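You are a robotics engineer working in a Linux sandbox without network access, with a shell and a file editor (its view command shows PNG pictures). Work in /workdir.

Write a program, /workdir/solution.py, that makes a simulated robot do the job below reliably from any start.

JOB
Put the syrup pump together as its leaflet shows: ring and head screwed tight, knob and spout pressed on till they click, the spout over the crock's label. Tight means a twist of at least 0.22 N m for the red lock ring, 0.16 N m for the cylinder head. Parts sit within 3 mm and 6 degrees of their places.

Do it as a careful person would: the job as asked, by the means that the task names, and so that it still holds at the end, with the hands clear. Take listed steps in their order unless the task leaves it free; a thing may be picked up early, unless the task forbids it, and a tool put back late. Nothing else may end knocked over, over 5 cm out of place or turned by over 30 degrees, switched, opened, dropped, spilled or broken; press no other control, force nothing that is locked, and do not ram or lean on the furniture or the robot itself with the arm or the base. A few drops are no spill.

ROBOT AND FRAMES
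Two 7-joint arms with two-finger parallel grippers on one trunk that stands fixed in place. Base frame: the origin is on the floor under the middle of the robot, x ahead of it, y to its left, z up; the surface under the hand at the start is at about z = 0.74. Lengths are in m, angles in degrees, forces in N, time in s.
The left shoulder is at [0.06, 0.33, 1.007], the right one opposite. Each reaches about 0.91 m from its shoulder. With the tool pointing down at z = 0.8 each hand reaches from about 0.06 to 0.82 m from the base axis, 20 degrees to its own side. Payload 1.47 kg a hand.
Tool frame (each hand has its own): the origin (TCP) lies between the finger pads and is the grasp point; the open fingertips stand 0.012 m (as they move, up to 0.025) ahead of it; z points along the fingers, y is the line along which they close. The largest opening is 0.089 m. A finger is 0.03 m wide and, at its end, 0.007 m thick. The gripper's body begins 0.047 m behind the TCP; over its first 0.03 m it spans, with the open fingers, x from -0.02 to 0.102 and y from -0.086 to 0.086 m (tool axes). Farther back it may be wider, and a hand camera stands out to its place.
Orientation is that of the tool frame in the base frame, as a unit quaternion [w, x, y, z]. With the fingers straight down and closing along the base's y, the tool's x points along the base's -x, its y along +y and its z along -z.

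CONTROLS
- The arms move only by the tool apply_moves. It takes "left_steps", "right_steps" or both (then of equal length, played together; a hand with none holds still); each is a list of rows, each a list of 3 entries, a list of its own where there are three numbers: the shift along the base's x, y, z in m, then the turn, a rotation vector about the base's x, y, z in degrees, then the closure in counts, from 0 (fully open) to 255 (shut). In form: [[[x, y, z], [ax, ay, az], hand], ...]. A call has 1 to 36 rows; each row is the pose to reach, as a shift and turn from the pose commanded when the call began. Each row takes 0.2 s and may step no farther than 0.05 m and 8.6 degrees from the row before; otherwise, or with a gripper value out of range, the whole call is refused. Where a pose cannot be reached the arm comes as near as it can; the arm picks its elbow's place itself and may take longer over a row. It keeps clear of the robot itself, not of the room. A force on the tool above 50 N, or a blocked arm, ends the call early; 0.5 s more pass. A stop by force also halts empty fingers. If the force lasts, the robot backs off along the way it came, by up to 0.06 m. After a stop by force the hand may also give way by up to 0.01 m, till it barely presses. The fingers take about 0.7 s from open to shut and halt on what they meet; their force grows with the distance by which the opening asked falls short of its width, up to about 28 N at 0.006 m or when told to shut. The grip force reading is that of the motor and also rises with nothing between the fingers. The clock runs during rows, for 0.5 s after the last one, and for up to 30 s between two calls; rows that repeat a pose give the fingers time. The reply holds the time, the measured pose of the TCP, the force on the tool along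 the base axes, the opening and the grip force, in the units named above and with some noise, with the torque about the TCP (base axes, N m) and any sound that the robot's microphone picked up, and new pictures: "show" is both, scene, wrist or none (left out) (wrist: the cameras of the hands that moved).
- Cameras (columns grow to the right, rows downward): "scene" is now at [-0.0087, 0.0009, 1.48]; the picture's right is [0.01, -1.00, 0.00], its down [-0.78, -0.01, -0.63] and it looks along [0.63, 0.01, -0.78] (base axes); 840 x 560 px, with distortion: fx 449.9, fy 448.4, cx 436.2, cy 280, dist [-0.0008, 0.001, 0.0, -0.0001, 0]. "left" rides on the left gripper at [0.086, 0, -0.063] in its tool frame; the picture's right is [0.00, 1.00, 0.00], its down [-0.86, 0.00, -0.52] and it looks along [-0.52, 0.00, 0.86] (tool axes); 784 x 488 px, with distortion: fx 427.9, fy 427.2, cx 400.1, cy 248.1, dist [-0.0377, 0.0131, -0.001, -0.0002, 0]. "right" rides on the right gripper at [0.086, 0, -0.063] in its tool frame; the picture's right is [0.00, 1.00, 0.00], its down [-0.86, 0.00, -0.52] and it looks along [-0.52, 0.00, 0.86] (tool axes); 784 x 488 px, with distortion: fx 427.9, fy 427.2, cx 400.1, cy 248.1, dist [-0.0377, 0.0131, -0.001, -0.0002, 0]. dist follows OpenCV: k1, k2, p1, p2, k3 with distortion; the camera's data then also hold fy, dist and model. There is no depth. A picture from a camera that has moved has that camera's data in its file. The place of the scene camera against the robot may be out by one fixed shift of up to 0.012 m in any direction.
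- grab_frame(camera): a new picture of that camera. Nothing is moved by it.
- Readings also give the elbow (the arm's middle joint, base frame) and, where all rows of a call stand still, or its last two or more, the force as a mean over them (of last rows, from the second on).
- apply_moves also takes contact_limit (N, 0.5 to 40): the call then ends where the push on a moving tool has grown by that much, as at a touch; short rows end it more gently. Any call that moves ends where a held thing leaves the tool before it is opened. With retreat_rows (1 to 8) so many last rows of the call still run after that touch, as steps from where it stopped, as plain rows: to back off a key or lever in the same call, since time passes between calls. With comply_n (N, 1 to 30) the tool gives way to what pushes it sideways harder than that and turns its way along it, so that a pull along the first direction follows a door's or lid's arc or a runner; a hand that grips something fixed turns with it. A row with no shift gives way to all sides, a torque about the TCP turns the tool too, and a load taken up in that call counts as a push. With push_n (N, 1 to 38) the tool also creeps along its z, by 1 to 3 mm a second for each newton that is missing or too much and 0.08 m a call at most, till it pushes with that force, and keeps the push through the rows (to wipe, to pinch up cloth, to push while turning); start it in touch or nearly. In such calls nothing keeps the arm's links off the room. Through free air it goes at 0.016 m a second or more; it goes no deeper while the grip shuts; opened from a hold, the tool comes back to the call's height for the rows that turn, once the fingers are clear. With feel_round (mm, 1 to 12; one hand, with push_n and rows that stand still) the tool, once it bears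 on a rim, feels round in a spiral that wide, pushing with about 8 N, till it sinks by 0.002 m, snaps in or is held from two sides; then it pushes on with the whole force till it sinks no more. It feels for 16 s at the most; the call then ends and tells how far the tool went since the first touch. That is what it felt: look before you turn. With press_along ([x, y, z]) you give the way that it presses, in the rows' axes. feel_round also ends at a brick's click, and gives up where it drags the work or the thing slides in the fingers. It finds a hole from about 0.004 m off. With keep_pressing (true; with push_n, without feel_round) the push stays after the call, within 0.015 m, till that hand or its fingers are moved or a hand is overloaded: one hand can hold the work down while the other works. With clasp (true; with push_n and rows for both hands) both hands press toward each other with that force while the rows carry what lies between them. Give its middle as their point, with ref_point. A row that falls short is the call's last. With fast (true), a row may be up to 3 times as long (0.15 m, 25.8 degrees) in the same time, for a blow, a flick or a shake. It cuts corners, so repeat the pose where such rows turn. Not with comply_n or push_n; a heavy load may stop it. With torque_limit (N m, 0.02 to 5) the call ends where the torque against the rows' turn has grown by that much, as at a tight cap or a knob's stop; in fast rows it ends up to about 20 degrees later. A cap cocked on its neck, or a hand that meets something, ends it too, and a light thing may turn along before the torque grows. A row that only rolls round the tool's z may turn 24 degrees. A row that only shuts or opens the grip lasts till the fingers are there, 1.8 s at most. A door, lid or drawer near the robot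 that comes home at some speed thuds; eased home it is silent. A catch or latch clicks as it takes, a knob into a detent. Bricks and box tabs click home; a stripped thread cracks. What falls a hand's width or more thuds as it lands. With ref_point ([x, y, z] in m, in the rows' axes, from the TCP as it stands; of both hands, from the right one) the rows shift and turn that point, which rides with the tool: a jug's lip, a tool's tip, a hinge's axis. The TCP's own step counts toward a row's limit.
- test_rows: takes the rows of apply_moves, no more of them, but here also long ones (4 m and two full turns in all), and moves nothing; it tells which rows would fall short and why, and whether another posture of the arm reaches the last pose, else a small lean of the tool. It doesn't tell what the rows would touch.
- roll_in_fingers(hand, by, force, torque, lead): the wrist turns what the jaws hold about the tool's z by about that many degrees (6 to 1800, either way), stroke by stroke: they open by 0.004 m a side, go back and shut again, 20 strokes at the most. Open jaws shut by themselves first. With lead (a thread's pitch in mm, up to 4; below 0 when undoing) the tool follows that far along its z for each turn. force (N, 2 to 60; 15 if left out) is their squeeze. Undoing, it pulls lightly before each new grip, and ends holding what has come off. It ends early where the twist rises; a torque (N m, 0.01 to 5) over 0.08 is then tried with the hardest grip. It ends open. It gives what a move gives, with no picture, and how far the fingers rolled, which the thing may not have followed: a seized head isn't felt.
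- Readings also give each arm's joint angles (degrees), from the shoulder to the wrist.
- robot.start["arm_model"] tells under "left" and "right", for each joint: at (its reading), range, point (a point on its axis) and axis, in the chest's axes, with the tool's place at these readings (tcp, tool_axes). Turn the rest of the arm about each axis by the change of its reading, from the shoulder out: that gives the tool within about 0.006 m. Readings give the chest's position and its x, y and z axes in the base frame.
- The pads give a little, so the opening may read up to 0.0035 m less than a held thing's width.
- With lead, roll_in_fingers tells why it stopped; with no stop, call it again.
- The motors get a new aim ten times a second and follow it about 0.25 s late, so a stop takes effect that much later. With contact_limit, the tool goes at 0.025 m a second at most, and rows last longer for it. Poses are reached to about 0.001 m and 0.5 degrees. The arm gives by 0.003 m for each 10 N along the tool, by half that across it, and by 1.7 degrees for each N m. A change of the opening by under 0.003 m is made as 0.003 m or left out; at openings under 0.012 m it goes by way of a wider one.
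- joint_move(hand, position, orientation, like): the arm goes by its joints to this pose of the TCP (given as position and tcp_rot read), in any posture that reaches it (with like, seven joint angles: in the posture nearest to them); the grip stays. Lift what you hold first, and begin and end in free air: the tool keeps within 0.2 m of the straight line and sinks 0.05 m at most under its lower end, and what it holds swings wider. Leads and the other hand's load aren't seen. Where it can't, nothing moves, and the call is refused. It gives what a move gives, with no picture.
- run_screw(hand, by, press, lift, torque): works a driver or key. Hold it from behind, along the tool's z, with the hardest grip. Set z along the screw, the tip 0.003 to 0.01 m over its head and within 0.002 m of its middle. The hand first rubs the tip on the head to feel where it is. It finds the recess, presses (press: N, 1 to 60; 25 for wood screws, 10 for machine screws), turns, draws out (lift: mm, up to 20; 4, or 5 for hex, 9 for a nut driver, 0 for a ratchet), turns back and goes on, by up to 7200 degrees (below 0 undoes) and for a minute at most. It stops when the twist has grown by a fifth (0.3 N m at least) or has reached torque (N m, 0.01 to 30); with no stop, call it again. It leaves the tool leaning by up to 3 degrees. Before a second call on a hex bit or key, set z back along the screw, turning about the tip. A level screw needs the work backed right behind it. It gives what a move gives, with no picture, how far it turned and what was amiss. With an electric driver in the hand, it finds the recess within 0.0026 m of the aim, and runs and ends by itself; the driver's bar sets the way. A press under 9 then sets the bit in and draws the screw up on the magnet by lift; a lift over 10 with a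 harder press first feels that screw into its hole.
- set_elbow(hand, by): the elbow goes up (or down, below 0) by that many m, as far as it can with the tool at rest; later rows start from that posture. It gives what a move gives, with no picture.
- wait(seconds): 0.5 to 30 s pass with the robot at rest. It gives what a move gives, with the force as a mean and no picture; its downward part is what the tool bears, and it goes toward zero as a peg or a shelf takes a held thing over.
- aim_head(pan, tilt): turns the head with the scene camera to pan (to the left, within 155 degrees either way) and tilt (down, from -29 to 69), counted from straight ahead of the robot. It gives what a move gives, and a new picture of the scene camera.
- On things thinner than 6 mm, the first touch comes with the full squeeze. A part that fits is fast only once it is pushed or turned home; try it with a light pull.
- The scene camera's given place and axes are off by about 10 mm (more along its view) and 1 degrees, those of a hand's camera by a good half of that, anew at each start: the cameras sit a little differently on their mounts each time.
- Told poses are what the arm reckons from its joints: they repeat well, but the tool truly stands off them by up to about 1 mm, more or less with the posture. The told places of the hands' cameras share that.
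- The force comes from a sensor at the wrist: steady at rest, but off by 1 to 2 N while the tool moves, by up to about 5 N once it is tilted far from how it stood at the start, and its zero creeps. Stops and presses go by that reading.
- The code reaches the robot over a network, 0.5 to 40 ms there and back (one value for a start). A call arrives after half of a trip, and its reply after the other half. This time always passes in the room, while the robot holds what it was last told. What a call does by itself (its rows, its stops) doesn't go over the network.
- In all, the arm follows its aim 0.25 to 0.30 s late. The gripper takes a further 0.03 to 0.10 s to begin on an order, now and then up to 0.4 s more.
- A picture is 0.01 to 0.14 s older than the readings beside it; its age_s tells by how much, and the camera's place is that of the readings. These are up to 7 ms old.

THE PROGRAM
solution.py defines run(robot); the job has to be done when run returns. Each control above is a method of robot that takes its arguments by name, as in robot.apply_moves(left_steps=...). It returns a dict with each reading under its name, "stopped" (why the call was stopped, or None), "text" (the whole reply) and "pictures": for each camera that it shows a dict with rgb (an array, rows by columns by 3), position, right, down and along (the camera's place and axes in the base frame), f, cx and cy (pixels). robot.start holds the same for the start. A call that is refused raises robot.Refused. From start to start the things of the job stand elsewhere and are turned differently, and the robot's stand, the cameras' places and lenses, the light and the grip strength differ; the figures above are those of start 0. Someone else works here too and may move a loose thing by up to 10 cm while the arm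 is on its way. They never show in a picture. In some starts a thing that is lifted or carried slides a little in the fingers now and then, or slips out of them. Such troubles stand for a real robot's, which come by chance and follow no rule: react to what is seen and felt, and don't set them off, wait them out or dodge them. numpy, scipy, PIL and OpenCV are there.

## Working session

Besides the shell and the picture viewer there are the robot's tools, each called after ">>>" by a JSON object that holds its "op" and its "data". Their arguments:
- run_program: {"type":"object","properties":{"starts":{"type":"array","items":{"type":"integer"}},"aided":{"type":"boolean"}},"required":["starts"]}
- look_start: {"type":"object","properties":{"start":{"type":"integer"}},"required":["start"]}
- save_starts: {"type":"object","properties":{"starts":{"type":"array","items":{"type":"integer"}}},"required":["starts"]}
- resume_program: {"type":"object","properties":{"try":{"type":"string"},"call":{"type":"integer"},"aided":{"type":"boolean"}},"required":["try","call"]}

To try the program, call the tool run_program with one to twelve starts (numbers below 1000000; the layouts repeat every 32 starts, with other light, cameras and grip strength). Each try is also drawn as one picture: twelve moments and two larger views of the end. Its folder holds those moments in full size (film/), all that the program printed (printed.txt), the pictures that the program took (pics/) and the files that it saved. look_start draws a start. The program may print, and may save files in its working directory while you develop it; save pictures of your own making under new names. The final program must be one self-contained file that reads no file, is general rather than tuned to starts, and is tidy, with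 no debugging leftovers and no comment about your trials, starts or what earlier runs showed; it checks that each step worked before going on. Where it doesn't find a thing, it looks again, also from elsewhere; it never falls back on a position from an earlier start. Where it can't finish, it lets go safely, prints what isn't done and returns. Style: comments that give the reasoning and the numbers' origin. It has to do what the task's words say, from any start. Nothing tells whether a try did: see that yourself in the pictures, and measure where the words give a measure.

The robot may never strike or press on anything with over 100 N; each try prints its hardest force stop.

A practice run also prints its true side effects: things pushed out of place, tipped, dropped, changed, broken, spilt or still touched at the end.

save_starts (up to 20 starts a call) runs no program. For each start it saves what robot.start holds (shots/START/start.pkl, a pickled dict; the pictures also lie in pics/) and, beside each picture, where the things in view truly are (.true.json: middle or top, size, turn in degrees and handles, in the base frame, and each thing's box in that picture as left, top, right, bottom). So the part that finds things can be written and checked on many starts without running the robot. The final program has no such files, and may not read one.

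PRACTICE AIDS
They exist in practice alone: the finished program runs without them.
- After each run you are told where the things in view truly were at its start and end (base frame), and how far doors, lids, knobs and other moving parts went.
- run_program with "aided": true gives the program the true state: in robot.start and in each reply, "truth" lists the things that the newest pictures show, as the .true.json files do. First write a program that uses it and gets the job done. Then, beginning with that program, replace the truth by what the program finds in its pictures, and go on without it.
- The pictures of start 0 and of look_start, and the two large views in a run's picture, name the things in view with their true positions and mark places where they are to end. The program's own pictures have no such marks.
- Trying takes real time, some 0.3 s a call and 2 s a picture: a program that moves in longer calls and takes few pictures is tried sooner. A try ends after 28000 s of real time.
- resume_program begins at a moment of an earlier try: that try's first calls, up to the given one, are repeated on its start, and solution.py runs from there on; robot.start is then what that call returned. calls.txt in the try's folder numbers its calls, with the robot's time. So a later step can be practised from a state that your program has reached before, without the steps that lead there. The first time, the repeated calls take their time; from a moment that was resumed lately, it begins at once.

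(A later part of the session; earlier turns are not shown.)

```bash
cd /workdir && cat src/40_bench.py src/50_chain.py
```

```text
# ---------------------------------------------------------------------------------------------
# What is known of the bench and of the things on it
# ---------------------------------------------------------------------------------------------

TALLEST = TABLE + 0.28  # nothing on the bench stands higher than the leaflet
SURE, LIKELY = 0.42, 0.22  # matches that only the right thing gives, and that it gives at least


class Trouble(Exception):
    """Something didn't work; the step may be tried again."""


def cheapest(options, costs):
    if np.isinf(costs).all():
        raise Trouble('the arm finds no room there')
    return options[np.unravel_index(np.argmin(costs), costs.shape)]


@dataclass
class Grip:
    """Where the pads take a part, in mm in its frame."""

    width: float
    heights: tuple  # of the contact on the gripped axis, the best first
    floor: float  # the fingers must not reach lower than this
    x: float = 0  # where that axis stands
    spins: tuple = tuple(range(0, 360, 15))  # of the hand about it; at 90 it closes along x


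@dataclass(eq=False)
class Part:
    """A thing on the bench. Its heights on the pump are in mm above the pump body's foot."""

    name: str
    shape: Shape
    colour: tuple
    grip: Grip = None
    x: float = CYLINDER_X  # where its axis stands on the pump body
    entry: float = MOUTH  # height of its foot where it first has to fit
    loose: float = 0  # ... where it rests before it is fastened, or is let go to drop in
    home: float = 0  # ... in the end
    torque: float = None  # N m that it has to be screwed tight with
    push: Grip = None  # how the fingers bear on it, if it is a push fit
    clicks: bool = False
    rests: tuple = (0,)  # leans in which it rests on a flat top
    leans: tuple = ()  # further ones, against something
    round: bool = True
    two_ended: bool = False  # either end may go down
    sketch: Shape = None  # what is searched for, if not its shape
    pose: np.ndarray = None  # while it lies on the bench

    @cached_property
    def attitudes(self):
        return attitudes(self.shape, self.rests + self.leans, self.round)

    @property
    def middle(self):
        return carry(self.pose, self.shape.middle)

    @property
    def drops(self):
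        """Whether its place lies deeper in a tube than the fingers can follow."""
        return self.loose - self.home > 10

    def seat(self, height):
        """Its pose in the crock's frame, at a height."""
        return pose(place=np.array([self.x, 0, CROCK_FLOOR + height]) * MM)

    def flipped(self, frame, axis):
        return turned(frame, turn(axis, 180), carry(frame, self.shape.middle))

    def with_lean(self, frame, degrees):
        """A pose tipped about the part's middle until it has a given lean."""
        axis = unit(np.cross(Z, frame[:3, 2]) + 1e-9 * X)
        return turned(frame, turn(axis, degrees - lean(frame)), carry(frame, self.shape.middle))

    def tidied(self, frame):
        """The same pose, with a round part's y axis level and a two-ended one's foot down."""
        if self.two_ended and lean(frame) > 90:
            frame = self.flipped(frame, frame[:3, 0])
        if self.round:
            up = frame[:3, 2]
            level = unit(np.cross(Z, up) + 1e-6 * Y)
            frame = pose(np.c_[np.cross(level, up), level, up], frame[:3, 3])
        return frame

    def measure(self, guess, views, reach):
        """The part's pose near a guess, and how well it matches the views in edges and colour.

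        A lean is hard to see exactly, so one in which the part rests is taken if it fits as well.
        """
        tilt = 6 if len(self.rests + self.leans) > 1 else 0.02
        frame, match = fit(self.shape, guess, views, (tilt, tilt, 5, *[reach / 2] * 3), reach)
        rest = min(np.abs(self.rests), key=lambda degrees: abs(degrees - lean(frame)))
        if tilt > 1 and abs(rest - lean(frame)) < 8:
            resting = self.with_lean(frame, rest)
            resting = fit(self.shape, resting, views, (0.02, 0.02, 2, 2, 2, 2), 2)
            if resting[1] > 0.88 * match:
                frame, match = resting
        if self.sketch:
            match = np.sqrt(match * fit(self.sketch, frame, views, [1] * 6, 1)[1])
        return self.tidied(frame), match * self.evidence(frame, views)

    def evidence(self, frame, views):
        """Less than 1 where the part lacks its colour, or isn't shown in full by two views."""
        skin = carry(frame, self.shape.skin[::len(self.shape.skin) // 200 + 1])
        shown = np.minimum(sum(view.sees(skin) for view in views) / len(views[:2]), 1).mean()
        hits = np.concatenate([
            view.at(view.coloured(self.colour), view.project(skin))[
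                view.sees(skin, [(self.shape, frame)])] for view in views])
        return min(1, 0.2 + 1.6 * hits.sum() / (len(hits) + 1)) * min(1, 1.3 * shown)


def masked(views, things, margin):
    """Copies of views in which some (shape, pose) are blanked out."""
    copies = [copy(view) for view in views]
    for view in copies:
        view.open = view.open.copy()
        for shape, frame in things:
            for solid in shape.solids:
                view.blind(carry(frame, solid.hull), margin)
    return copies


class Relief:
    """The heights of everything on the bench, to keep a hand clear of it."""

    LOW, CELL, SIZE = np.array([0, -0.8]), 2 * MM, (560, 800)
    MARGINS = np.array([1, 4, 8, 16]) * MM
    COSTS = np.array([np.inf, 5, 1.5, 0.4, 0])  # by how many of the margins are kept

    def __init__(self, things, strangers=np.zeros(SIZE, np.float32)):
        heights = np.full(self.SIZE, TABLE, np.float32)
        for shape, frame in things:
            points = carry(frame, shape.skin)
            np.maximum.at(heights.reshape(-1), self.cells(points), points[:, 2].astype(np.float32))
        self.heights = cv2.morphologyEx(heights, cv2.MORPH_CLOSE, np.ones((3, 3), np.uint8))
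        self.widened = [cv2.dilate(self.heights, disc(m / self.CELL + 0.5)) for m in self.MARGINS]
        self.strangers = strangers

    def cells(self, points):
        index = ((points[..., :2] - self.LOW) / self.CELL + 0.5).astype(int)
        return np.ravel_multi_index(np.moveaxis(index, -1, 0), self.SIZE, mode='clip')

    def under(self, points):
        return self.heights.take(self.cells(points))

    def crowding(self, points):
        """A cost for each set of points: 0 in free air, more the nearer it is to something, and
        infinite at a touch. Its lowest points, the fingertips, may pass closely over a top.
        """
        cells, z = self.cells(points), points[..., 2]
        over_lowest = (z - z.min(-1, keepdims=True)) / 2
        kept = sum(np.all(z - heights.take(cells) > np.minimum(margin, over_lowest) + MM, -1)
                   for heights, margin in zip(self.widened, self.MARGINS))
        return self.COSTS[kept] + 10 * np.sqrt(np.mean(z < self.strangers.take(cells), -1))

    def free_spot(self, radius):
        """The place nearest to the robot with bare table all round it."""
        bare = (self.heights < TABLE + MM) & (self.strangers < TABLE)
        room = ndimage.distance_transform_edt(bare).ravel() * self.CELL
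        places = np.argwhere(np.ones(self.SIZE)) * self.CELL + self.LOW
        best = np.argmax(np.minimum(room, radius) - 0.05 * norm(places - [0.45, 0]))
        return np.r_[places[best], TABLE]


def strange_heights(views, things):
    """How high things that aren't the pump's may stand, as a map in Relief's cells.

    In a view, bare table is what can be reached from round the known things without crossing an
    edge. Anything may stand on a place up to the level at which a view sees bare table, or a
    known thing, right through it.
    """
    known = np.uint8(Relief(things).heights[::2, ::2] > TABLE + MM)
    points = np.argwhere(np.ones(known.shape)) * 2 * Relief.CELL + Relief.LOW
    points = np.c_[points, np.full(len(points), TABLE)]
    beside = points[(cv2.dilate(known, disc(5)) > known).ravel()]
    open_air = []
    for view, rest in zip(views, masked(views, things, 6)):
        plain = np.uint8(norm(np.hypot(*view.gradient)) < 2.5 * view.grain + 3)
        _, patches = cv2.connectedComponents(cv2.erode(cv2.medianBlur(plain, 3), disc(2)) & rest.open)
        votes = np.bincount(view.at(patches, view.project(beside)), minlength=patches.max() + 1)
        bare = np.uint8((votes >= 25)[patches] & (patches > 0) | (rest.open < view.open))
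        open_air.append(cv2.erode(cv2.dilate(bare, disc(7)), disc(3)) & view.open)
    heights, rising = np.zeros(len(points), np.float32), np.arange(len(points))
    for z in np.arange(4 * MM, TALLEST - TABLE, 8 * MM):
        rising = rising[~np.any([view.at(image, view.project(points[rising] + z * Z))
                                 for view, image in zip(views, open_air)], 0)]
        heights[rising] = TABLE + z + 4 * MM
    return np.kron(heights.reshape(known.shape), np.ones((2, 2), np.float32))


class Bench:
    """The pump's parts in the order of the leaflet, and where everything was last seen."""

    def __init__(self):
        self.crock = Part('crock', CROCK, BROWN, round=False)
        self.board = Part('drying board', BOARD, GREEN, round=False)
        self.parts = [
            Part('pump body', BODY, GREY, Grip(38, (114,), 98, CYLINDER_X), x=0, entry=94,
                 round=False),
            Part('cover', COVER, GREY, Grip(8, (11,), 4, FIN_X, (90, 270)), x=0, loose=94, home=94,
                 round=False),
            Part('lock ring', RING, RED, Grip(55, (7,), 2), loose=103, home=97, torque=0.22,
                 leans=(15,), two_ended=True),
            Part('small ball', SMALL_BALL, YELLOW, Grip(13, (6.35,), 1.8), RISER_X, entry=129.5,
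                 loose=129.5, home=106.6),
            Part('large ball', LARGE_BALL, BLUE, Grip(19, (9.5,), 3), loose=MOUTH, home=15.5),
            Part('spring', SPRING, GREY, Grip(28, (57,), 44), loose=88, home=24, rests=(0, 90),
                 leans=(15, 30, 45, 60, 75), two_ended=True, sketch=WIRE),
            Part('plunger', PLUNGER, GREY, Grip(12, (62, 74, 86), 42), loose=94, home=94,
                 push=Grip(0, (99.5,), 95), leans=tuple(range(11, 100, 11))),
            Part('cylinder head', HEAD, GREY, Grip(50, (11,), 6.5), entry=ROD_TOP - 14, loose=123,
                 home=117, torque=0.16, leans=(15,)),
            *[Part('collar', COLLAR, ORANGE, Grip(26, (7,), 2), entry=ROD_TOP, loose=height,
                   home=height, rests=(0, 90), leans=(30,), two_ended=True)
              for height in (134, 146)],
            Part('knob', KNOB, BLACK, Grip(40, (17,), -6), entry=ROD_TOP, loose=178.5, home=177,
                 push=Grip(0, (31.5,), 27), clicks=True, rests=(0, 53, 90, 180)),
            Part('spout', SPOUT, GREY, Grip(30, (11,), -8, spins=(0, 90, 180, 270)), RISER_X,
                 loose=114, home=111, push=Grip(12, (40,), 30, spins=(0, 180)), clicks=True,
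                 rests=(108, -108), leans=(0,), round=False)]
        self.body, self.cover, self.plunger = (self.parts[i] for i in (0, 1, 6))
        self.things = [self.crock, self.board] + self.parts
        self.levels = {}  # the parts that are on the pump, with the heights of their feet
        self.strangers = np.full(Relief.SIZE, TALLEST, np.float32)

    def standing(self, *without):
        """Shape and pose of everything whose place is known."""
        return [(thing.shape, thing.pose) for thing in self.things
                if thing.pose is not None and thing not in without]

    def relief(self, *without):
        return Relief(self.standing(*without), self.strangers)

    def pump(self, *without):
        """The shape of the crock with what is on it."""
        return Shape(*CROCK.solids, *[Placed(solid, part.seat(level)[:3, 3])
                                      for part, level in self.levels.items() if part not in without
                                      for solid in part.shape.solids])

    def mount(self, part, level):
        """Notes that a part is on the pump, or (without a level) that it isn't after all."""
        part.pose, self.levels[part] = None, level
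        if level is None:
            del self.levels[part]
        self.crock.shape, self.crock.colour = self.pump(), ANY if self.levels else BROWN

    @staticmethod
    def put(thing, frame):
        """Notes where a thing lies. Heights are seen less well than places, so a thing that is
        seen near the table or the board's top is taken to lie on it.
        """
        gaps = carry(frame, thing.shape.skin)[:, 2].min() - TABLE - np.array([0, BOARD_TOP * MM])
        gap = min(gaps, key=abs)
        thing.pose = shifted(frame, -gap * Z) if gap < 4 * MM else frame

    def find(self, thing, groups, low, high):
        """The best (pose, match) for a thing between two corners, away from all known things.

        The two arms reckon their places a little differently, so each one's views are a group.
        """
        known = self.standing(thing, self.board, self.cover)
        ground = Relief([(top.shape, top.pose) for top in (self.board, self.cover)
                         if top is not thing and top.pose is not None])
        guesses = []
        for views in (masked(group, known, 3) for group in groups):
            guesses += [(*guess, views) for guess in search(thing, views, ground.under, low, high)]
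        found = [(None, 0)]
        for _, guess, views in sorted(guesses, key=lambda guess: -guess[0])[:12]:
            middle = carry(guess, thing.shape.middle)
            views = sorted(views, key=lambda view: norm(view.eye - middle) - view.sees(middle))[:3]
            # What isn't round looks much the same when it is turned end for end.
            ends = [guess] if thing.round else [guess, thing.flipped(guess, Z)]
            found += [thing.measure(end, views, 7) for end in ends]
            if len(found) > 4 and max(match for _, match in found) > SURE:
                break
        return max(found, key=lambda one: one[1])


# ---------------------------------------------------------------------------------------------
# The arms
# ---------------------------------------------------------------------------------------------

class Chain:
    """Kinematics of one arm, from the model that the robot tells, for many postures at once."""

    # Elbow up and the arm in one upright plane: this keeps its links far from the bench.
    EASY = np.array([0, 20, 0, 90, 0, 70, 0.0])

    def __init__(self, model, chest):
        self.zero = np.array(model['at'])
        self.low, self.high = np.array(model['range']).T
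        self.points = carry(chest, model['point'])
        self.axes = unit(model['axis']) @ chest[:3, :3].T
        tool_axes = Rotation.from_matrix(np.transpose(model['tool_axes'])).as_matrix()
        self.tool = chest @ pose(tool_axes, model['tcp'])
        self.shoulder = self.points[0]
        self.twists = np.zeros((7, 4, 4))  # the joints' generators, for Rodrigues' formula
        self.twists[:, :3, :3] = np.cross(np.eye(3), self.axes[:, None])
        self.twists[:, :3, 3] = np.cross(self.points, self.axes)

    def forward(self, joints):
        """The tool's pose, and a point on each joint's axis with that axis."""
        angles = np.radians(joints - self.zero)[..., None, None]
        frames = np.eye(4) + np.sin(angles) * self.twists
        frames += (1 - np.cos(angles)) * (self.twists @ self.twists)
        for i in range(1, 7):
            frames[:, i] = frames[:, i - 1] @ frames[:, i]
        points, axes = (np.einsum('njab,jb->nja', frames[..., :3, :3], vectors)
                        for vectors in (self.points, self.axes))
        return frames[:, -1] @ self.tool, points + frames[..., :3, 3], axes

    def solve(self, goals, seed=None):
        """Postures for tool poses by damped least squares, and which of the poses they reach.

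        Without a seed the spare freedom is drawn toward EASY. With one the posture changes as
        little as it can, as the robot's does over short rows, and the last joint isn't unwound.
        """
        if seed is None:
            joints = np.tile(self.EASY, (len(goals), 1))
            wrist = carry(goals, -0.25 * Z) - self.shoulder
            joints[:, 0] = np.degrees(np.arctan2(wrist[:, 1], wrist[:, 0])) * self.axes[0, 2]
            seen = inverse(self.forward(joints)[0]) @ goals
            joints[:, 6] = heading(seen) * np.sign(self.axes[6] @ self.tool[:3, 2])
        else:
            joints = np.array(np.broadcast_to(seed, (len(goals), 7)), float)
        rounds = 24 if seed is None else 10
        for i in range(rounds):
            tool, points, axes = self.forward(joints)
            # A radian of the tool's turn counts like 0.2 m, about the length of the hand.
            error = np.hstack([(goals - tool)[:, :3, 3], 0.2 * np.radians(swing(tool, goals))])
            rates = np.dstack([np.cross(axes, tool[:, None, :3, 3] - points), 0.2 * axes])
            pull = np.zeros_like(joints)
            if seed is None and i < rounds - 6:
                pull[:, [2, 4]] = -np.radians(joints[:, [2, 4]]) * [0.5, 0.15]
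            rest = error - np.einsum('njk,nj->nk', rates, pull)
            square = np.swapaxes(rates, 1, 2) @ rates + 1e-4 * np.eye(6)
            step = np.degrees(pull + (rates @ np.linalg.solve(square, rest[..., None]))[..., 0])
            joints += step / np.maximum(1, abs(step).max(1, keepdims=True) / 25)
            joints[:, :6] = np.clip(joints[:, :6], self.low[:6], self.high[:6])
            # The elbow is stretched straight at about 19 degrees; stay on the bent side.
            joints[:, 3] = np.maximum(joints[:, 3], 30)
        if seed is None:
            joints[:, 6] = wrapped(joints[:, 6])
        return joints, (norm(error) < 1 * MM) & (self.room(joints) > 4)

    def room(self, joints):
        """Degrees left to the nearest end of a joint's range."""
        return np.minimum(joints - self.low, self.high - joints).min(-1)

    def slack(self, frames):
        """How much farther the arm could stretch at these tool poses. Upper arm and forearm span
        0.644 m; the wrist joint lies 247 mm behind the TCP and 76 mm beside the tool's axis.
        """
        x, y, z = np.moveaxis(carry(inverse(frames), self.shoulder), -1, 0)
        return 0.644 - np.hypot(np.hypot(x, y) - 0.076, z + 0.247)
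```

```bash
cd /workdir && cat src/55_arm.py src/60_grasp.py
```

```text
class Link:
    """The robot, with its latest readings and a count of the clicks that it has heard."""

    def __init__(self, robot):
        self.robot, self.readings, self.clicks = robot, dict(robot.start), 0

    def call(self, control, **arguments):
        try:
            reply = getattr(self.robot, control)(**arguments)
        except self.robot.Refused as refusal:
            raise Trouble(f'{control} was refused: {refusal}') from refusal
        self.readings.update(reply)
        self.clicks += any(sound in str(reply.get('heard')) for sound in ('snap', 'click'))
        return reply


class Arm:
    """One arm with its hand and camera, and the part that it holds."""

    def __init__(self, link, side, bench):
        self.link, self.side, self.bench = link, side, bench
        start = link.readings
        chest = pose(np.transpose(start['chest axes']), start['chest position'])
        self.chain = Chain(start['arm_model'][side], chest)
        self.sign = np.sign(self.chain.shoulder[1])
        self.parking = pose(turn(Z, -60 * self.sign) @ DOWN, [0.3, 0.5 * self.sign, 1.08])
        self.told = inverse(self.tool) @ told_camera(start['pictures'][side])
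        self.camera, self.grey = CAMERA, np.ones(3)  # as they are found to be
        self.opening = WIDEST  # as asked for
        self.held, self.hold = None, None  # a part, and its pose in the tool's frame

    def read(self, name):
        return np.array(self.link.readings[f'{self.side}_{name}'])

    @property
    def tool(self):
        rotation = Rotation.from_quat(self.read('tcp_rot'), scalar_first=True)
        return pose(rotation.as_matrix(), self.read('position'))

    @property
    def bulk(self):
        """Points on the hand and on what it holds, in the tool's frame."""
        points = hand_points(round(self.read('width') / MM))
        if self.held:
            skin = self.held.shape.skin
            points = np.vstack([points, carry(self.hold, skin[::len(skin) // 800 + 1])])
        return points

    def effort(self, frames, relief):
        """A cost for each tool pose: low in an easy posture, infinite where there is none."""
        slack, costs = self.chain.slack(frames), np.full(len(frames), np.inf)
        within = slack > 4 * MM
        if not within.any():
            return costs
        joints, reached = self.chain.solve(frames[within])
        elbow, wrist = np.moveaxis(self.chain.forward(joints)[1][:, [3, 5]], 1, 0)
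        # The forearm is about 0.1 m thick.
        forearm = np.linspace(wrist, elbow, 12, axis=1)[:, :, None] + 0.05 * (Ball.CIRCLE[::4] - Z)
        shortfalls = [(0.05 - slack[within]) / 0.022, (abs(joints[:, 6]) - 115) / 30,
                      (20 - self.chain.room(joints)) / 10, abs(joints[:, 4]) / 120,
                      (0.3 - norm(wrist[:, :2])) / 0.04]  # the last: near the trunk
        costs[within] = (np.sum(np.maximum(shortfalls, 0) ** 2, 0) + np.where(reached, 0, np.inf)
                         + relief.crowding(forearm.reshape(len(joints), -1, 3)))
        return costs

    def strain(self, frames):
        """The cost of tool poses for the arm and for the hand as it is now."""
        relief, flat = self.bench.relief(self.held), frames.reshape(-1, 4, 4)
        costs = self.effort(flat, relief) + relief.crowding(carry(raised(flat, -10), self.bulk))
        return costs.reshape(frames.shape[:-2])

    def act(self, control, **arguments):
        """Runs a control that moves. Gives whether a limit that was asked for ended it."""
        stopped = self.link.call(control, **arguments)['stopped'] or ''
        if self.held and ('left the tool' in stopped or self.read('width') < 3 * MM):
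            self.held.pose, self.held = None, None
            raise Trouble('it slipped out of the fingers')
        if stopped and 'asked' not in stopped and 'on nothing' not in stopped:
            raise Trouble(stopped)
        return 'asked' in stopped

    def follow(self, frames, **options):
        """Moves through tool poses, a row for each. Gives whether a limit ended that.

        Rows count from the measured pose, so that errors don't add up, and there are few enough
        in a call that it turns by less than half a turn.
        """
        closure = int(np.clip(255 * (1 - self.opening / WIDEST), 0, 255))
        for some in np.array_split(frames, (len(frames) + 19) // 20):
            shifts, turns = (some - self.tool)[:, :3, 3], swing(self.tool, some)
            rows = [[*row, closure] for row in zip(shifts.tolist(), turns.tolist())]
            if self.act('apply_moves', **{f'{self.side}_steps': rows}, **options):
                return True
        return False

    def move(self, goal, step=25, **options):
        """Moves straight to a tool pose, by so many mm a row."""
        return self.follow(line(self.tool, goal, step * MM), **options)

    def stay(self, rows, **options):
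        self.follow(np.array([self.tool] * rows), **options)

    def grip(self, opening):
        self.opening = opening
        self.stay(1)

    def touches(self, goal, limit=3, step=3):
        """Moves slowly toward a tool pose, and gives whether something stopped it. The force
        reading wavers on the move, so a stop only counts when a second try gets no farther.
        """
        reached = None
        while self.move(goal, step, contact_limit=limit):
            if reached is not None and near(self.tool, reached, 1.5 * MM, 1):
                return True
            reached, step = self.tool, min(step, 1.5)
        return False

    def settle(self, goal, point):
        """Comes down to a tool pose so that a point of the tool's frame is just in its place.

        The arm ignores aims that change by under a millimetre, so the corrections ride on small
        steps down. Each takes out only a share of the error, as some of that is chance.
        """
        self.move(raised(goal, 4), 10)
        for height in (2, 0):
            error = carry(raised(goal, height), point) - carry(self.tool, point)
            self.move(shifted(self.tool, error * [0.6, 0.6, 1]))

    def push(self, force):
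        """Presses down with a force, which stays until the hand eases off."""
        self.stay(8, push_n=force, press_along=[0, 0, -1])

    def ease(self, free):
        """Lifts the aim until the force reads as in free air. The arm gives 0.8 mm a newton."""
        for _ in range(5):
            load = (self.read('contact_force') - free)[2]
            if load < 2:
                break
            self.move(raised(self.tool, 0.7 * load), 8)

    def rise(self, frame, height):
        """The way straight up from a tool pose, drawn in where the arm's reach gets short."""
        lifts = np.linspace(0, max(height - frame[2, 3], 0), int(abs(height - frame[2, 3]) / 0.02) + 2)
        way = shifted(frame, np.outer(np.unique(lifts), Z))
        inward = unit((self.chain.shoulder - carry(frame, -0.25 * Z)) * [1, 1, 0])
        short = np.maximum(min(self.chain.slack(frame), 0.02) - self.chain.slack(way), 0)
        return shifted(way, np.outer(1.3 * short, inward))

    def go(self, goal):
        """Travels to a tool pose in free air, as low as is clear of what stands in the way.

        A short way is made by rows. A long one is made by the joints, which also unwinds the
        wrist and brings the arm back into its easy posture.
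        """
        relief, bulk = self.bench.relief(self.held), self.bulk
        for height in (TABLE, *np.arange(0.86, 1.17, 0.05)):
            up, down = self.rise(self.tool, height), self.rise(goal, height)[::-1]
            first = self.chain.solve(up[-1:], self.read('joint angles'))[0][0]
            last = self.chain.solve(down[:1])[0][0]
            short = np.all(abs(last - first) < [25, 25, 25, 35, 50, 35, 125])
            across = (np.vstack([up[-1:], line(up[-1], down[0], 10 * MM)]) if short
                      else raised(self.chain.forward(np.linspace(first, last, 50))[0], -40))
            crowding = relief.crowding(carry(across, bulk))
            if crowding.max() < 0.5 + (max(crowding[[0, -1]]) if short else 0):
                break
        if len(up) > 1:
            self.follow(up[1:])
        if short:
            self.move(down[0])
        else:
            orientation = Rotation.from_matrix(down[0, :3, :3]).as_quat(scalar_first=True)
            self.act('joint_move', hand=self.side, position=down[0, :3, 3].tolist(),
                     orientation=orientation.tolist(), like=last.tolist())
        if len(down) > 1:
            self.follow(down[1:])
        if not near(self.tool, goal, 8 * MM, 4):
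            raise Trouble("the arm didn't get there")

    def withdraw(self):
        """Draws the fingers back from round a part, and lifts them clear."""
        self.move(self.tool @ pose(place=-35 * MM * Z), 10)
        self.follow(self.rise(self.tool, self.tool[2, 3] + 30 * MM))

    def release(self):
        part, self.held = self.held, None
        self.grip((part.grip.width + GAPE) * MM)
        self.withdraw()

    def park(self):
        if not near(self.tool, self.parking, 0.02, 10):
            self.go(self.parking)

    def shoot(self):
        """A picture and the opening in it. A picture is a little old, so the arm rests first."""
        self.act('wait', seconds=0.5)
        picture = self.link.call('grab_frame', camera=self.side)['pictures'][self.side]
        return picture, float(self.read('width'))

    def view(self, picture, opening):
        tool = told_camera(picture) @ inverse(self.told)
        return View(picture, tool @ self.camera, tool, opening, self.grey)

    def look(self):
        return self.view(*self.shoot())

    def past_load(self, views):
        """The views with the held part blanked out."""
        if not self.held:
            return views
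        return [masked([view], [(self.held.shape, view.tool @ self.hold)], 8)[0] for view in views]

    def look_from(self, eye, target):
        """A view of a target from a place, or from as near to it as the camera can be brought."""
        higher, nearer = np.mgrid[0:0.11:0.05, 0:0.25:0.06].reshape(2, -1, 1)
        eyes = eye + higher * unit(eye - target) + nearer * unit((self.chain.shoulder - eye) * [1, 1, 0])
        cameras = np.array([pose(turn_onto(Z, target - place), place) for place in eyes])
        frames = cameras[:, None] @ pose(turn(Z, np.arange(0, 360, 30))) @ inverse(CAMERA)
        costs = (self.strain(frames) + 15 * higher + 80 * nearer + ((180 - lean(frames)) / 40) ** 2
                 + norm(swing(self.tool, frames.reshape(-1, 4, 4))).reshape(len(eyes), -1) / 150)
        self.go(cheapest(frames, costs))
        return self.look()

    def look_closely(self, frame, point):
        """Two views of a point from behind the tool pose that is going to work there.

        The arm's errors change with its posture, so the views differ from that pose by little
        more than a roll of the wrist. A hand that lies low is raised; one with a wide load stands
        aside, so that the camera sees past it.
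        """
        aside = max(carry(self.hold, self.held.shape.skin)[:, 0].max() - 0.02, 0) if self.held else 0
        upright = turn_vector(turn_onto(frame[:3, 2], -Z))
        rolls = pose(turn(Z, np.arange(-80, 81, 20)))
        options = list(product((0, 0.4, 0.8), (0.08, 0.11, 0.15, 0.2)))
        frames = np.array([turned(frame, turn(upright, share), point) @ rolls
                           @ pose(place=[-aside, 0, -back]) for share, back in options])
        sweeps = sliding_window_view(self.strain(frames), 5, axis=1).max(-1)
        costs = sweeps + (np.array(options) @ [3, 15])[:, None] + [0.6, 0.2, 0, 0.2, 0.6]
        views = []
        ends = cheapest(np.stack([frames[:, :5], frames[:, 4:]], 2), costs)
        for end in sorted(ends, key=lambda end: norm(swing(self.tool, end))):
            self.go(end)
            views.append(self.look())
        return views


# ---------------------------------------------------------------------------------------------
# Choosing an arm and a grasp
# ---------------------------------------------------------------------------------------------

@dataclass
class Plan:
    """How a part gets from one pose to another."""

    cost: float = np.inf
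    arm: Arm = None
    start: np.ndarray = None  # a round part's frame is turned to suit the goal
    goal: np.ndarray = None
    grasp: np.ndarray = None  # the tool's pose in the part's frame
    contact: np.ndarray = None  # where the pads hold the part, in its frame

    @property
    def pick(self):
        return self.start @ self.grasp


def grasps(grip, contact, tilt):
    """Ways to lay the pads on a contact, as (cost, tool poses for all spins), the best first.

    The hand is tilted about the line along which it closes; above 0, its camera is on top. The
    contact lies some way in from the pad's lower side edge and from its end, as far as leaves
    the pad's lowest corner above the grip's floor. The pad is 30 mm wide.
    """
    rotations = turn(Z, grip.spins) @ turn(Y, tilt) @ DOWN
    sin, cos = np.sin(np.radians(abs(tilt))), max(np.cos(np.radians(tilt)), 0.01)
    found = []
    for side in (15, 10, 20, 6, 24, 3.5):
        deepest = (contact[2] / MM - grip.floor - side * sin) / cos
        for end in {min(depth, deepest) for depth in (12, 7, 3)} if deepest > 2.8 else ():
            on_pad = np.array([np.copysign(1, tilt) * (side - 15), 0, -end]) * MM
            on_pad[2] += fingertip(grip.width * MM)
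            cost = ((side - 15) / 8) ** 2 + 6 / end
            found.append((cost, pose(rotations, contact - rotations @ on_pad)))
    return sorted(found, key=lambda grasp: grasp[0])


class Planner:
    """Weighs all arms, tilts, spins and places on the pads for one part."""

    TILTS = sorted(range(-60, 121, 15), key=abs)

    def __init__(self, arms, relief, failures):
        self.arms, self.relief, self.failures = arms, relief, failures

    def reaching(self, arm, frames, lift):
        """The cost of coming down onto tool poses; what has failed before costs more."""
        costs = arm.effort(np.vstack([frames, raised(frames, lift)]), self.relief)
        failed = sum(4 * near(frames, frame, 0.03, 25) for by, frame in self.failures if by is arm)
        leaning = ((180 - lean(frames)) / 35) ** 2
        # Fingers that don't stand side by side couldn't come down on both sides of the part.
        askew = np.where(abs(frames[:, 2, 1]) < 0.2, 0, np.inf)
        return costs.reshape(2, -1).max(0) + failed + leaning + askew

    def carrying(self, part, start, goal):
        """The best plan for taking a part from one pose to another."""
        best, grip = Plan(), part.grip
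        hand, gaping = hand_points(grip.width, grip.width + GAPE), hand_points(grip.width + GAPE)
        itself = Relief([(part.shape, start)])
        starts = [start, part.flipped(start, start[:3, 1])][:1 + part.two_ended]
        spins = np.array(grip.spins)
        # A round part may be put down at another spin than it was taken at.
        respin = abs(wrapped(spins[:, None] - spins)) / 400
        respin[respin > 0] += 0 if part.round else np.inf
        # Weight that hangs beside the grip turns a part more easily about the closing line.
        respin += abs(grip.x * np.cos(np.radians(spins))) / 40
        for tilt, frame, (rank, height), arm in product(self.TILTS, starts, enumerate(grip.heights),
                                                        self.arms):
            contact = np.array([grip.x, 0, height]) * MM
            ways = grasps(grip, contact, tilt)
            if not ways or rank / 2 + (tilt / 35) ** 2 + ways[0][0] > best.cost:
                continue
            taking = self.reaching(arm, frame @ ways[0][1], 60)
            if np.isinf(taking).all():
                continue
            giving = self.reaching(arm, goal @ ways[0][1], part.entry - part.loose + 30)
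            for cost, family in ways:
                if rank / 2 + cost + taking.min() + giving.min() >= best.cost:
                    break
                picks, places = frame @ family, goal @ family
                take = taking + self.relief.crowding(carry(picks, hand))
                take[np.isinf(itself.crowding(carry(picks, gaping)))] = np.inf
                give = giving + self.relief.crowding(carry(places, hand))
                if part.torque:  # the hand has to turn to and fro there
                    give = ndimage.maximum_filter1d(give, 5, mode='wrap')
                totals = rank / 2 + cost + take[:, None] + give + respin
                i, j = np.unravel_index(np.argmin(totals), totals.shape)
                if totals[i, j] < best.cost:
                    best = Plan(totals[i, j], arm, picks[i] @ inverse(family[j]), goal, family[j],
                                contact)
        return best

    def bearing(self, grip, frame):
        """The best plan for laying the fingers on a part that is on the pump."""
        best, contact = Plan(), grip.heights[0] * MM * Z
        hand = hand_points(grip.width, grip.width + GAPE)
        for tilt, arm in product(self.TILTS, self.arms):
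            for cost, family in grasps(grip, contact, tilt)[:1]:
                totals = (cost + self.reaching(arm, frame @ family, 40)
                          + self.relief.crowding(carry(frame @ family, hand)))
                if totals.min() < best.cost:
                    best = Plan(totals.min(), arm, frame, frame, cheapest(family, totals), contact)
        return best
```

```bash
cd /workdir && sed -n 1,400p src/70_job.py
```

```text
# ---------------------------------------------------------------------------------------------
# The job
# ---------------------------------------------------------------------------------------------

PITCH = 2  # mm for each turn, of both threads
# Where a part is tried next if it doesn't go in: two rings, finer than its play of about 2 mm.
SPIRAL = MM * np.vstack([0 * X, 1.8 * turn(Z, [0, 180, 60, 240, 120, 300]) @ X,
                         3.6 * turn(Z, np.arange(0, 360, 36)) @ X])


def lettering(view, crock, others):
    """How strongly light and dark alternate along the middle of the crock's +x wall.

    The wall is glossy and mirrors the table, so the label is told by its letters, not its colour.
    Gives None if the view doesn't show that place.
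    """
    points = carry(crock, np.mgrid[85.5:86, -25:25:0.5, 38:66].T[:, :, 0] * MM)
    seen = view.sees(points.reshape(-1, 3), others).reshape(points.shape[:2])
    light = np.log(sample(view.rgb, view.project(points)).mean(2) + 10)
    fine, broad = (ndimage.gaussian_filter(light, (1, width)) for width in (1, 6))
    return np.mean(abs(fine - broad)[seen]) if seen.mean() > 0.3 else None


class Job:
    def __init__(self, robot):
        self.link, self.bench = Link(robot), Bench()
        self.arms = [Arm(self.link, side, self.bench) for side in ('left', 'right')]
        self.arm = self.arms[0]  # the one at work; the other is parked
        self.crock = self.bench.crock
        self.plan = None  # the last one
        self.failures = []  # (arm, tool pose) of the plans that didn't work for this part

    def use(self, arm):
        self.arms[arm is self.arms[0]].park()
        self.arm = arm
        return arm

    def spotter(self, place):
        """The arm that looks at a place: the one with a load, else the nearer one."""
        if self.arm.held:
            return self.arm
        return self.use(min(self.arms, key=lambda arm: norm(arm.chain.shoulder - place)
                            - 0.1 * (arm is self.arm)))

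    # Finding things

    def survey(self):
        """Each hand looks down on its half of the bench from six places. Its fingers stand at
        three openings in these pictures, which so tell as well where its camera truly sits.
        """
        groups = []
        stations = [(0.38, 0.41), (0.63, 0.41), (0.68, 0.19), (0.66, -0.03), (0.38, -0.03),
                    (0.38, 0.19)]
        for arm in map(self.use, self.arms):
            shots = []
            for (x, y), opening in zip(stations, [0.019, 0.054, WIDEST, 0.019, 0.054, WIDEST]):
                eye = np.array([x, y * arm.sign, 1.16])
                ahead = turn_onto(-Z, [max(0.52 - x, 0), 0, TABLE - eye[2]])
                rotation = ahead @ turn(Z, 90 * arm.sign) @ turn(Y, 31) @ DOWN
                arm.go(pose(rotation, eye - rotation @ CAMERA[:3, 3]))
                arm.grip(opening)
                shots.append(arm.shoot())
            arm.camera, _ = camera_in_tool(shots)
            # Most of what the pictures show is grey table.
            pixels = np.vstack([picture['rgb'][::8, ::8].reshape(-1, 3) for picture, _ in shots])
            arm.grey = np.median((pixels + 1.0) / (pixels.mean(1, keepdims=True) + 1), 0)
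            groups.append([arm.view(*shot) for shot in shots])
        for thing in self.bench.things:
            frame, match = self.bench.find(thing, groups, (0.2, -0.5), (0.95, 0.58))
            if match > LIKELY:
                self.bench.put(thing, frame)
        self.bench.strangers = strange_heights(sum(groups, []), self.bench.standing())

    def search_for(self, thing, hint):
        """Looks for a thing anew: round a hint first, and from there all over the bench."""
        spots = [np.array([x, y, TABLE]) for x in (0.35, 0.58, 0.81) for y in (-0.3, 0.03, 0.36)]
        hint = np.r_[hint[:2], TABLE]
        thing.pose, best = None, (None, 0)
        for spot in [hint] + sorted(spots, key=lambda spot: norm(spot - hint)):
            arm = self.spotter(spot)
            if not arm.held:
                arm.grip(WIDEST)
            eyes = spot + 0.36 * Z + 0.1 * turn(Z, [60, 180, 300]) @ X
            views = arm.past_load([arm.look_from(eye, spot) for eye in eyes])
            found = self.bench.find(thing, [views], spot - 0.2, spot + 0.2)
            best = max(best, found, key=lambda one: one[1])
            if best[1] > (SURE + LIKELY) / 2:
                break
        if best[1] < LIKELY:
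            raise Trouble(f'the {thing.name} is nowhere to be seen')
        self.bench.put(thing, best[0])

    def locate(self, thing, views):
        """Measures a thing in close views. Gives whether they showed it; if they didn't, it is
        looked for anew.
        """
        middle = thing.middle
        frame, match = thing.measure(thing.pose, views, 6)
        for span in (0.03, 0.13):
            if match < SURE:
                found = self.bench.find(thing, [views], middle - span, middle + span)
                frame, match = found if found[1] > 1.1 * match else (frame, match)
        facing = heading(thing.pose)
        if match > LIKELY:
            self.bench.put(thing, frame)
        else:
            self.search_for(thing, middle)
        # The crock's ends differ only by the label, which stays on the side where it was.
        if thing is self.crock and abs(wrapped(heading(thing.pose) - facing)) > 90:
            thing.pose = thing.pose @ pose(turn(Z, 180))
        return match > LIKELY

    @staticmethod
    def check_still(thing, views):
        """A last look, as someone may have moved the thing while the hand came."""
        if fit(thing.shape, thing.pose, views, (0.5, 0.5, 0.5, 1, 1, 1), 2)[1] < LIKELY / 2:
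            raise Trouble(f'the {thing.name} is no longer where it was')

    def find_label(self):
        """Turns the crock's frame so that its x axis points to the label."""
        crock = self.crock
        if crock.pose is None:
            self.search_for(crock, np.array([0.55, 0]))
        for aside in (0, 0.1, -0.1):
            if crock.pose[0, 0] > 0:
                crock.pose = crock.flipped(crock.pose, Z)
            wall, eye = carry(crock.pose, [[0.085, 0, 0.05], [0.24, aside, 0.26]])
            view = self.spotter(wall).look_from(eye, wall)
            if self.locate(crock, [view]):
                score = lettering(view, crock.pose, self.bench.standing())
                if score is not None:
                    crock.pose = crock.pose if score > 0.06 else crock.flipped(crock.pose, Z)
                    return
        raise Trouble("the crock's near end is hidden")

    # Taking a part and putting it down

    def make_plan(self, part):
        """Plans a part's way onto the pump, or, if no one grasp will do, to a better place on the
        table. Gives whether it is the first.
        """
        relief = self.bench.relief(part)
        planner = Planner(self.arms, relief, self.failures)
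        seat = self.crock.pose @ part.seat(part.home if part.torque else part.loose)
        self.plan = planner.carrying(part, part.pose, seat)
        if self.plan.cost < np.inf:
            return True
        spot = relief.free_spot(part.shape.reach + 0.04)
        for yaw, rest in product([0] if part.round else range(0, 360, 45), part.rests[:1]):
            stop = pose(turn(Z, yaw) @ turn(X, rest)) @ pose(place=-part.shape.middle)
            stop = shifted(stop, spot - carry(stop, part.shape.skin)[:, 2].min() * Z)
            if planner.carrying(part, stop, seat).cost < np.inf:
                self.plan = planner.carrying(part, part.pose, stop)
                if self.plan.cost < np.inf:
                    return False
        part.pose = None
        raise Trouble('no hand can get at it')

    def take(self, part):
        """Picks a part up. Gives whether it is held so that it can go onto the pump."""
        if part.pose is None:
            self.search_for(part, self.arm.tool[:3, 3])
        self.make_plan(part)
        for _ in range(4):
            before, arm = self.plan, self.use(self.plan.arm)
            arm.grip(WIDEST)
            views = arm.look_closely(before.pick, carry(before.start, before.contact))
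            shown = self.locate(part, views)
            direct = self.make_plan(part)
            if shown and self.plan.arm is arm and near(self.plan.pick, before.pick, 0.03, 100):
                break
        else:
            raise Trouble("its place couldn't be made out")
        plan = self.plan
        arm.grip((part.grip.width + GAPE) * MM)
        top = carry(part.pose, part.shape.skin)[:, 2].max()
        arm.go(shifted(plan.pick, (top + 0.025 - carry(plan.pick, arm.bulk)[:, 2].min()) * Z))
        if arm.touches(plan.pick, step=4) and not near(arm.tool, plan.pick, 2.5 * MM, 3):
            raise Trouble('the fingers came down on something')
        view = arm.look()
        self.check_still(part, [view])
        arm.grip(0)
        if abs(arm.read('width') / MM - part.grip.width) > 3.5:
            raise Trouble("the fingers didn't close on it as they should")
        # The pads centre the part and square it up; only errors along their faces stay.
        contact = carry(inverse(view.tool) @ plan.start, plan.contact) * [1, 0, 1]
        rotation = turn(swing(inverse(plan.grasp), inverse(view.tool) @ plan.start) * Y, 1)
        arm.held = part
        arm.hold = pose(rotation @ plan.grasp[:3, :3].T, contact) @ pose(place=-plan.contact)
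        arm.move(raised(arm.tool, 35), 5)
        return direct

    def set_down(self, frame):
        """Puts the held part on the bench."""
        arm, part = self.arm, self.arm.held
        tool = frame @ inverse(arm.hold)
        arm.go(raised(tool, 35))
        arm.touches(raised(tool, -3))
        part.pose = frame
        arm.release()

    def let_go(self):
        """After a trouble: puts a held part back where it was, and frees the fingers."""
        if self.arm.held:
            self.set_down(self.plan.start)
        elif self.arm.tool[2, 3] < TALLEST:
            if not self.arm.opening:
                self.arm.grip(self.arm.read('width') + GAPE * MM)
            self.arm.withdraw()

    # Putting a part on the pump

    def check_hold(self, views):
        """Measures the held part in the fingers. The camera sees it from one side only, so what
        was known before the grip is kept for a small part, unless it has clearly slid.
        """
        arm, part = self.arm, self.arm.held
        views, up = [view.from_tool() for view in views], arm.hold[:3, 2]
        slack = (0.7, 4, 2 * (part is not self.bench.cover) + 0.3, 3, 0.2, 3)
        axes = np.c_[np.cross(Y, up), Y, up]
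        kept = fit(part.shape, arm.hold, views, [0.05] * 6, 0.5)
        slid = fit(part.shape, arm.hold, views, slack, 8, axes=axes, pivot=self.plan.contact)
        if slid[1] > kept[1] + 0.12 * part.round:
            arm.hold = slid[0]

    def opening_for(self, part, views):
        """The pose in which a part enters, from a fit of just the piece that takes it."""
        seat = self.crock.pose @ part.seat(part.entry)
        if part is self.bench.body:
            return seat
        # The plunger's rod can lean; the pump body only has play in the crock.
        on_rod = part.entry > MOUTH + 10
        host = self.bench.plunger if on_rod else self.bench.body
        guess = self.crock.pose @ host.seat(self.bench.levels[host])
        pivot = carry(inverse(guess), seat[:3, 3])
        slack = (1.5, 1.5, 0.02, 2, 2, 1) if on_rod else (0.02, 0.02, 1, 2, 2, 1)
        frame, match = fit(host.shape, guess, views, slack, 4,
                           [(self.bench.pump(host), self.crock.pose)], pivot=pivot)
        if match < LIKELY:
            return seat
        facing = heading(frame if part is self.bench.cover else seat)
        return pose(turn(Z, facing), [*carry(frame, pivot)[:2], seat[2, 3]])

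    def put_on(self, part):
        arm = self.arm
        for _ in range(3):
            seat = self.crock.pose @ part.seat(part.entry)
            views = arm.look_closely(seat @ inverse(arm.hold), seat[:3, 3])
            if (self.locate(self.crock, arm.past_load(views))
                    and near(self.crock.pose @ part.seat(part.entry), seat, 0.03, 20)):
                break
        else:
            raise Trouble("the crock's place couldn't be made out")
        self.check_hold(views)
        entry = self.opening_for(part, arm.past_load(views))
        arm.go(raised(entry @ inverse(arm.hold), 25))
        arm.touches(raised(entry @ inverse(arm.hold), 10))
        view = arm.look()
        self.check_hold([view])
        self.check_still(self.crock, arm.past_load([view]))
        if part is self.bench.body:
            self.ease_into_crock(entry)
        elif part.entry > part.loose:
            entry = self.feel_into(part, entry)
        # A rod may lean, so the way down ends over the middle of what is below.
        end = raised(entry, part.loose - part.entry) @ inverse(arm.hold)
        if part.entry == part.loose:
            arm.settle(raised(end, 3), arm.hold[:3, 3])
        if part.drops:
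            arm.touches(end)
        else:
            arm.touches(raised(end, -15 if part.push else -6), 15 if part.push else 5)
        short = (arm.tool - end)[2, 3] / MM
        if short > 4 and not part.push:
            raise Trouble(f'it stuck {short:.0f} mm short of its seat')
        self.bench.mount(part, part.home if part.drops else part.loose + short * (short > 3))

    def feel_into(self, part, entry):
        """Lowers the held part into its opening, trying round about if it lands on the rim."""
        arm = self.arm
        for offset in SPIRAL:
            tool = shifted(entry, offset) @ inverse(arm.hold)
            arm.settle(raised(tool, 4), arm.hold[:3, 3])
            arm.touches(raised(tool, -14 if part.push else -9), 9 if part.push else 3, 1.5)
            if arm.tool[2, 3] < tool[2, 3] - 4.5 * MM:
                return shifted(entry, offset)
            arm.move(raised(tool, 6), 5)
        raise Trouble("it doesn't go in")

    def ease_into_crock(self, entry):
        """The body has 2 mm of play and the rim no lead-in: so one end goes in first, tilted and
        well clear of its wall, and slides up to that wall before the other end comes down.
        """
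        arm, end = self.arm, BODY.low[0] * X
        for aside, yaw in ((0, 0), (2, 0), (-2, 0), (0, 1.2), (0, -1.2), (2, -1.2), (-2, 1.2)):
            above, inside, at_wall, level = (
                entry @ pose(turn(Z, yaw) @ turn(Y, -tilt), end + np.array([x, aside, z]) * MM)
                @ pose(place=-end) @ inverse(arm.hold)
                for x, z, tilt in ((8, 6, 7), (8, -8, 7), (-3, -8, 7), (-2, -12, 0)))
            arm.settle(above, carry(arm.hold, end))
            if not arm.touches(inside, 4):
                arm.move(at_wall, 3)
                if not arm.touches(level, 5, 1):
                    return
            arm.move(raised(arm.tool, 20), 5)
        raise Trouble("it doesn't go into the crock")

    # Fastening a part

    def reach_for(self, part, grip):
        """Brings the fingers onto a part that is on the pump, and shuts them."""
        for _ in range(3):
            frame = self.crock.pose @ part.seat(self.bench.levels[part])
            others = self.bench.standing(self.crock) + [(self.bench.pump(part), self.crock.pose)]
            planner = Planner(self.arms, Relief(others, self.bench.strangers), self.failures)
            self.plan = planner.bearing(grip, frame)
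            if self.plan.cost == np.inf:
                raise Trouble('no hand can get at it')
            arm = self.use(self.plan.arm)
            arm.grip(WIDEST)
            seen = self.confirm(part, arm.look_closely(self.plan.pick, frame[:3, 3]))
            if near(seen, frame, 0.03, 20):
                break
        tool = seen @ self.plan.grasp
        arm.grip((grip.width + GAPE) * MM * (grip.width > 0))
        arm.go(raised(tool, 45))
        arm.touches(tool)
        arm.grip(0)
        if not near(arm.tool, tool, 8 * MM, 4) or abs(arm.read('width') / MM - grip.width) > 3.5:
            raise Trouble("the fingers didn't get onto it")

    def press(self, part, clicks):
        """Presses a push fit home, no harder than it takes."""
        self.reach_for(part, part.push)
        arm, free = self.arm, self.arm.read('contact_force')
        for force in (20, 26, 32, 38):
            arm.push(force)
            if self.link.clicks > clicks:
                break
        arm.ease(free)
        self.let_go()
        if part.clicks and self.link.clicks == clicks:
            raise Trouble("it didn't click")

    def screw(self, part):
        """Runs a ring down its thread in strokes about the thread's axis, and tightens it."""
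        if not self.arm.held:
            self.reach_for(part, part.grip)
            self.arm.hold = inverse(self.plan.grasp)
        arm, self.arm.held = self.arm, None
        seat, axis = arm.tool, carry(arm.tool, arm.hold[:3, 3])

        def stroke(angles, wound):
            return raised(turned(seat, turn(Z, angles), axis), -PITCH * np.minimum(wound / 360, 3))

        # The strokes span the angles at which the hand is clear and the arm's posture stays alike.
        angles = np.arange(-240, 241, 8)
        frames = stroke(angles, 0)
        relief = Relief(self.bench.standing(self.crock) + [(self.bench.pump(part), self.crock.pose)],
                        self.bench.strangers)
        costs = arm.effort(frames, relief) + relief.crowding(
            carry(raised(frames, -3), hand_points(part.grip.width + GAPE)))
        joints, now = arm.chain.solve(frames)[0], len(angles) // 2
        free = (costs < costs[now] + 3) & np.all(abs(joints - joints[now])[:, :6] < 45, 1)
        runs = ndimage.label(free | (abs(angles) <= 16))[0]
        angles = angles[runs == runs[now]][:35]
        first, last, angle, wound = angles[-1], angles[0], 0, 0
        while wound < 5 * 360:
            # The thread has three turns. A stop comes late, so the last bit goes slowly.
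            way = [angle]
            while way[-1] > last:
                way.append(way[-1] - (8 if wound + angle - way[-1] < 2.6 * 360 else 2.5))
            way = np.array(way)
            snug = arm.follow(stroke(way, wound + angle - way), torque_limit=0.1)
            reached = (swing(seat, arm.tool)[2] - last + 30) % 360 + last - 30
            wound += angle - reached
            angle = min(first, reached + 24) if snug else first
            arm.grip((part.grip.width + GAPE) * MM)
            back = np.linspace(reached, angle, int(abs(angle - reached) / 8) + 2)
            arm.follow(stroke(back, wound))
            arm.grip(0)
            if abs(arm.read('width') / MM - part.grip.width) > 3.5:
                raise Trouble('the fingers lost it')
            if snug and self.tighten(part, axis):
                return self.let_go()
        raise Trouble("it doesn't get tight")

    def tighten(self, part, axis):
        """Twists a snug ring tight, with a good margin. Gives whether the twist was reached.

        By its own weight the crock holds just 0.23 N m, so the hand presses it onto the table.
        """
        arm, free = self.arm, self.arm.read('contact_force')
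        arm.push(float(np.clip(11 + free[2], 5, 17)))
        way = turned(arm.tool, turn(Z, -0.7 * np.arange(1, 21)), axis)
        tight = arm.follow(way, torque_limit=1.6 * part.torque)
        arm.ease(free)
        return tight

    # Checking
```

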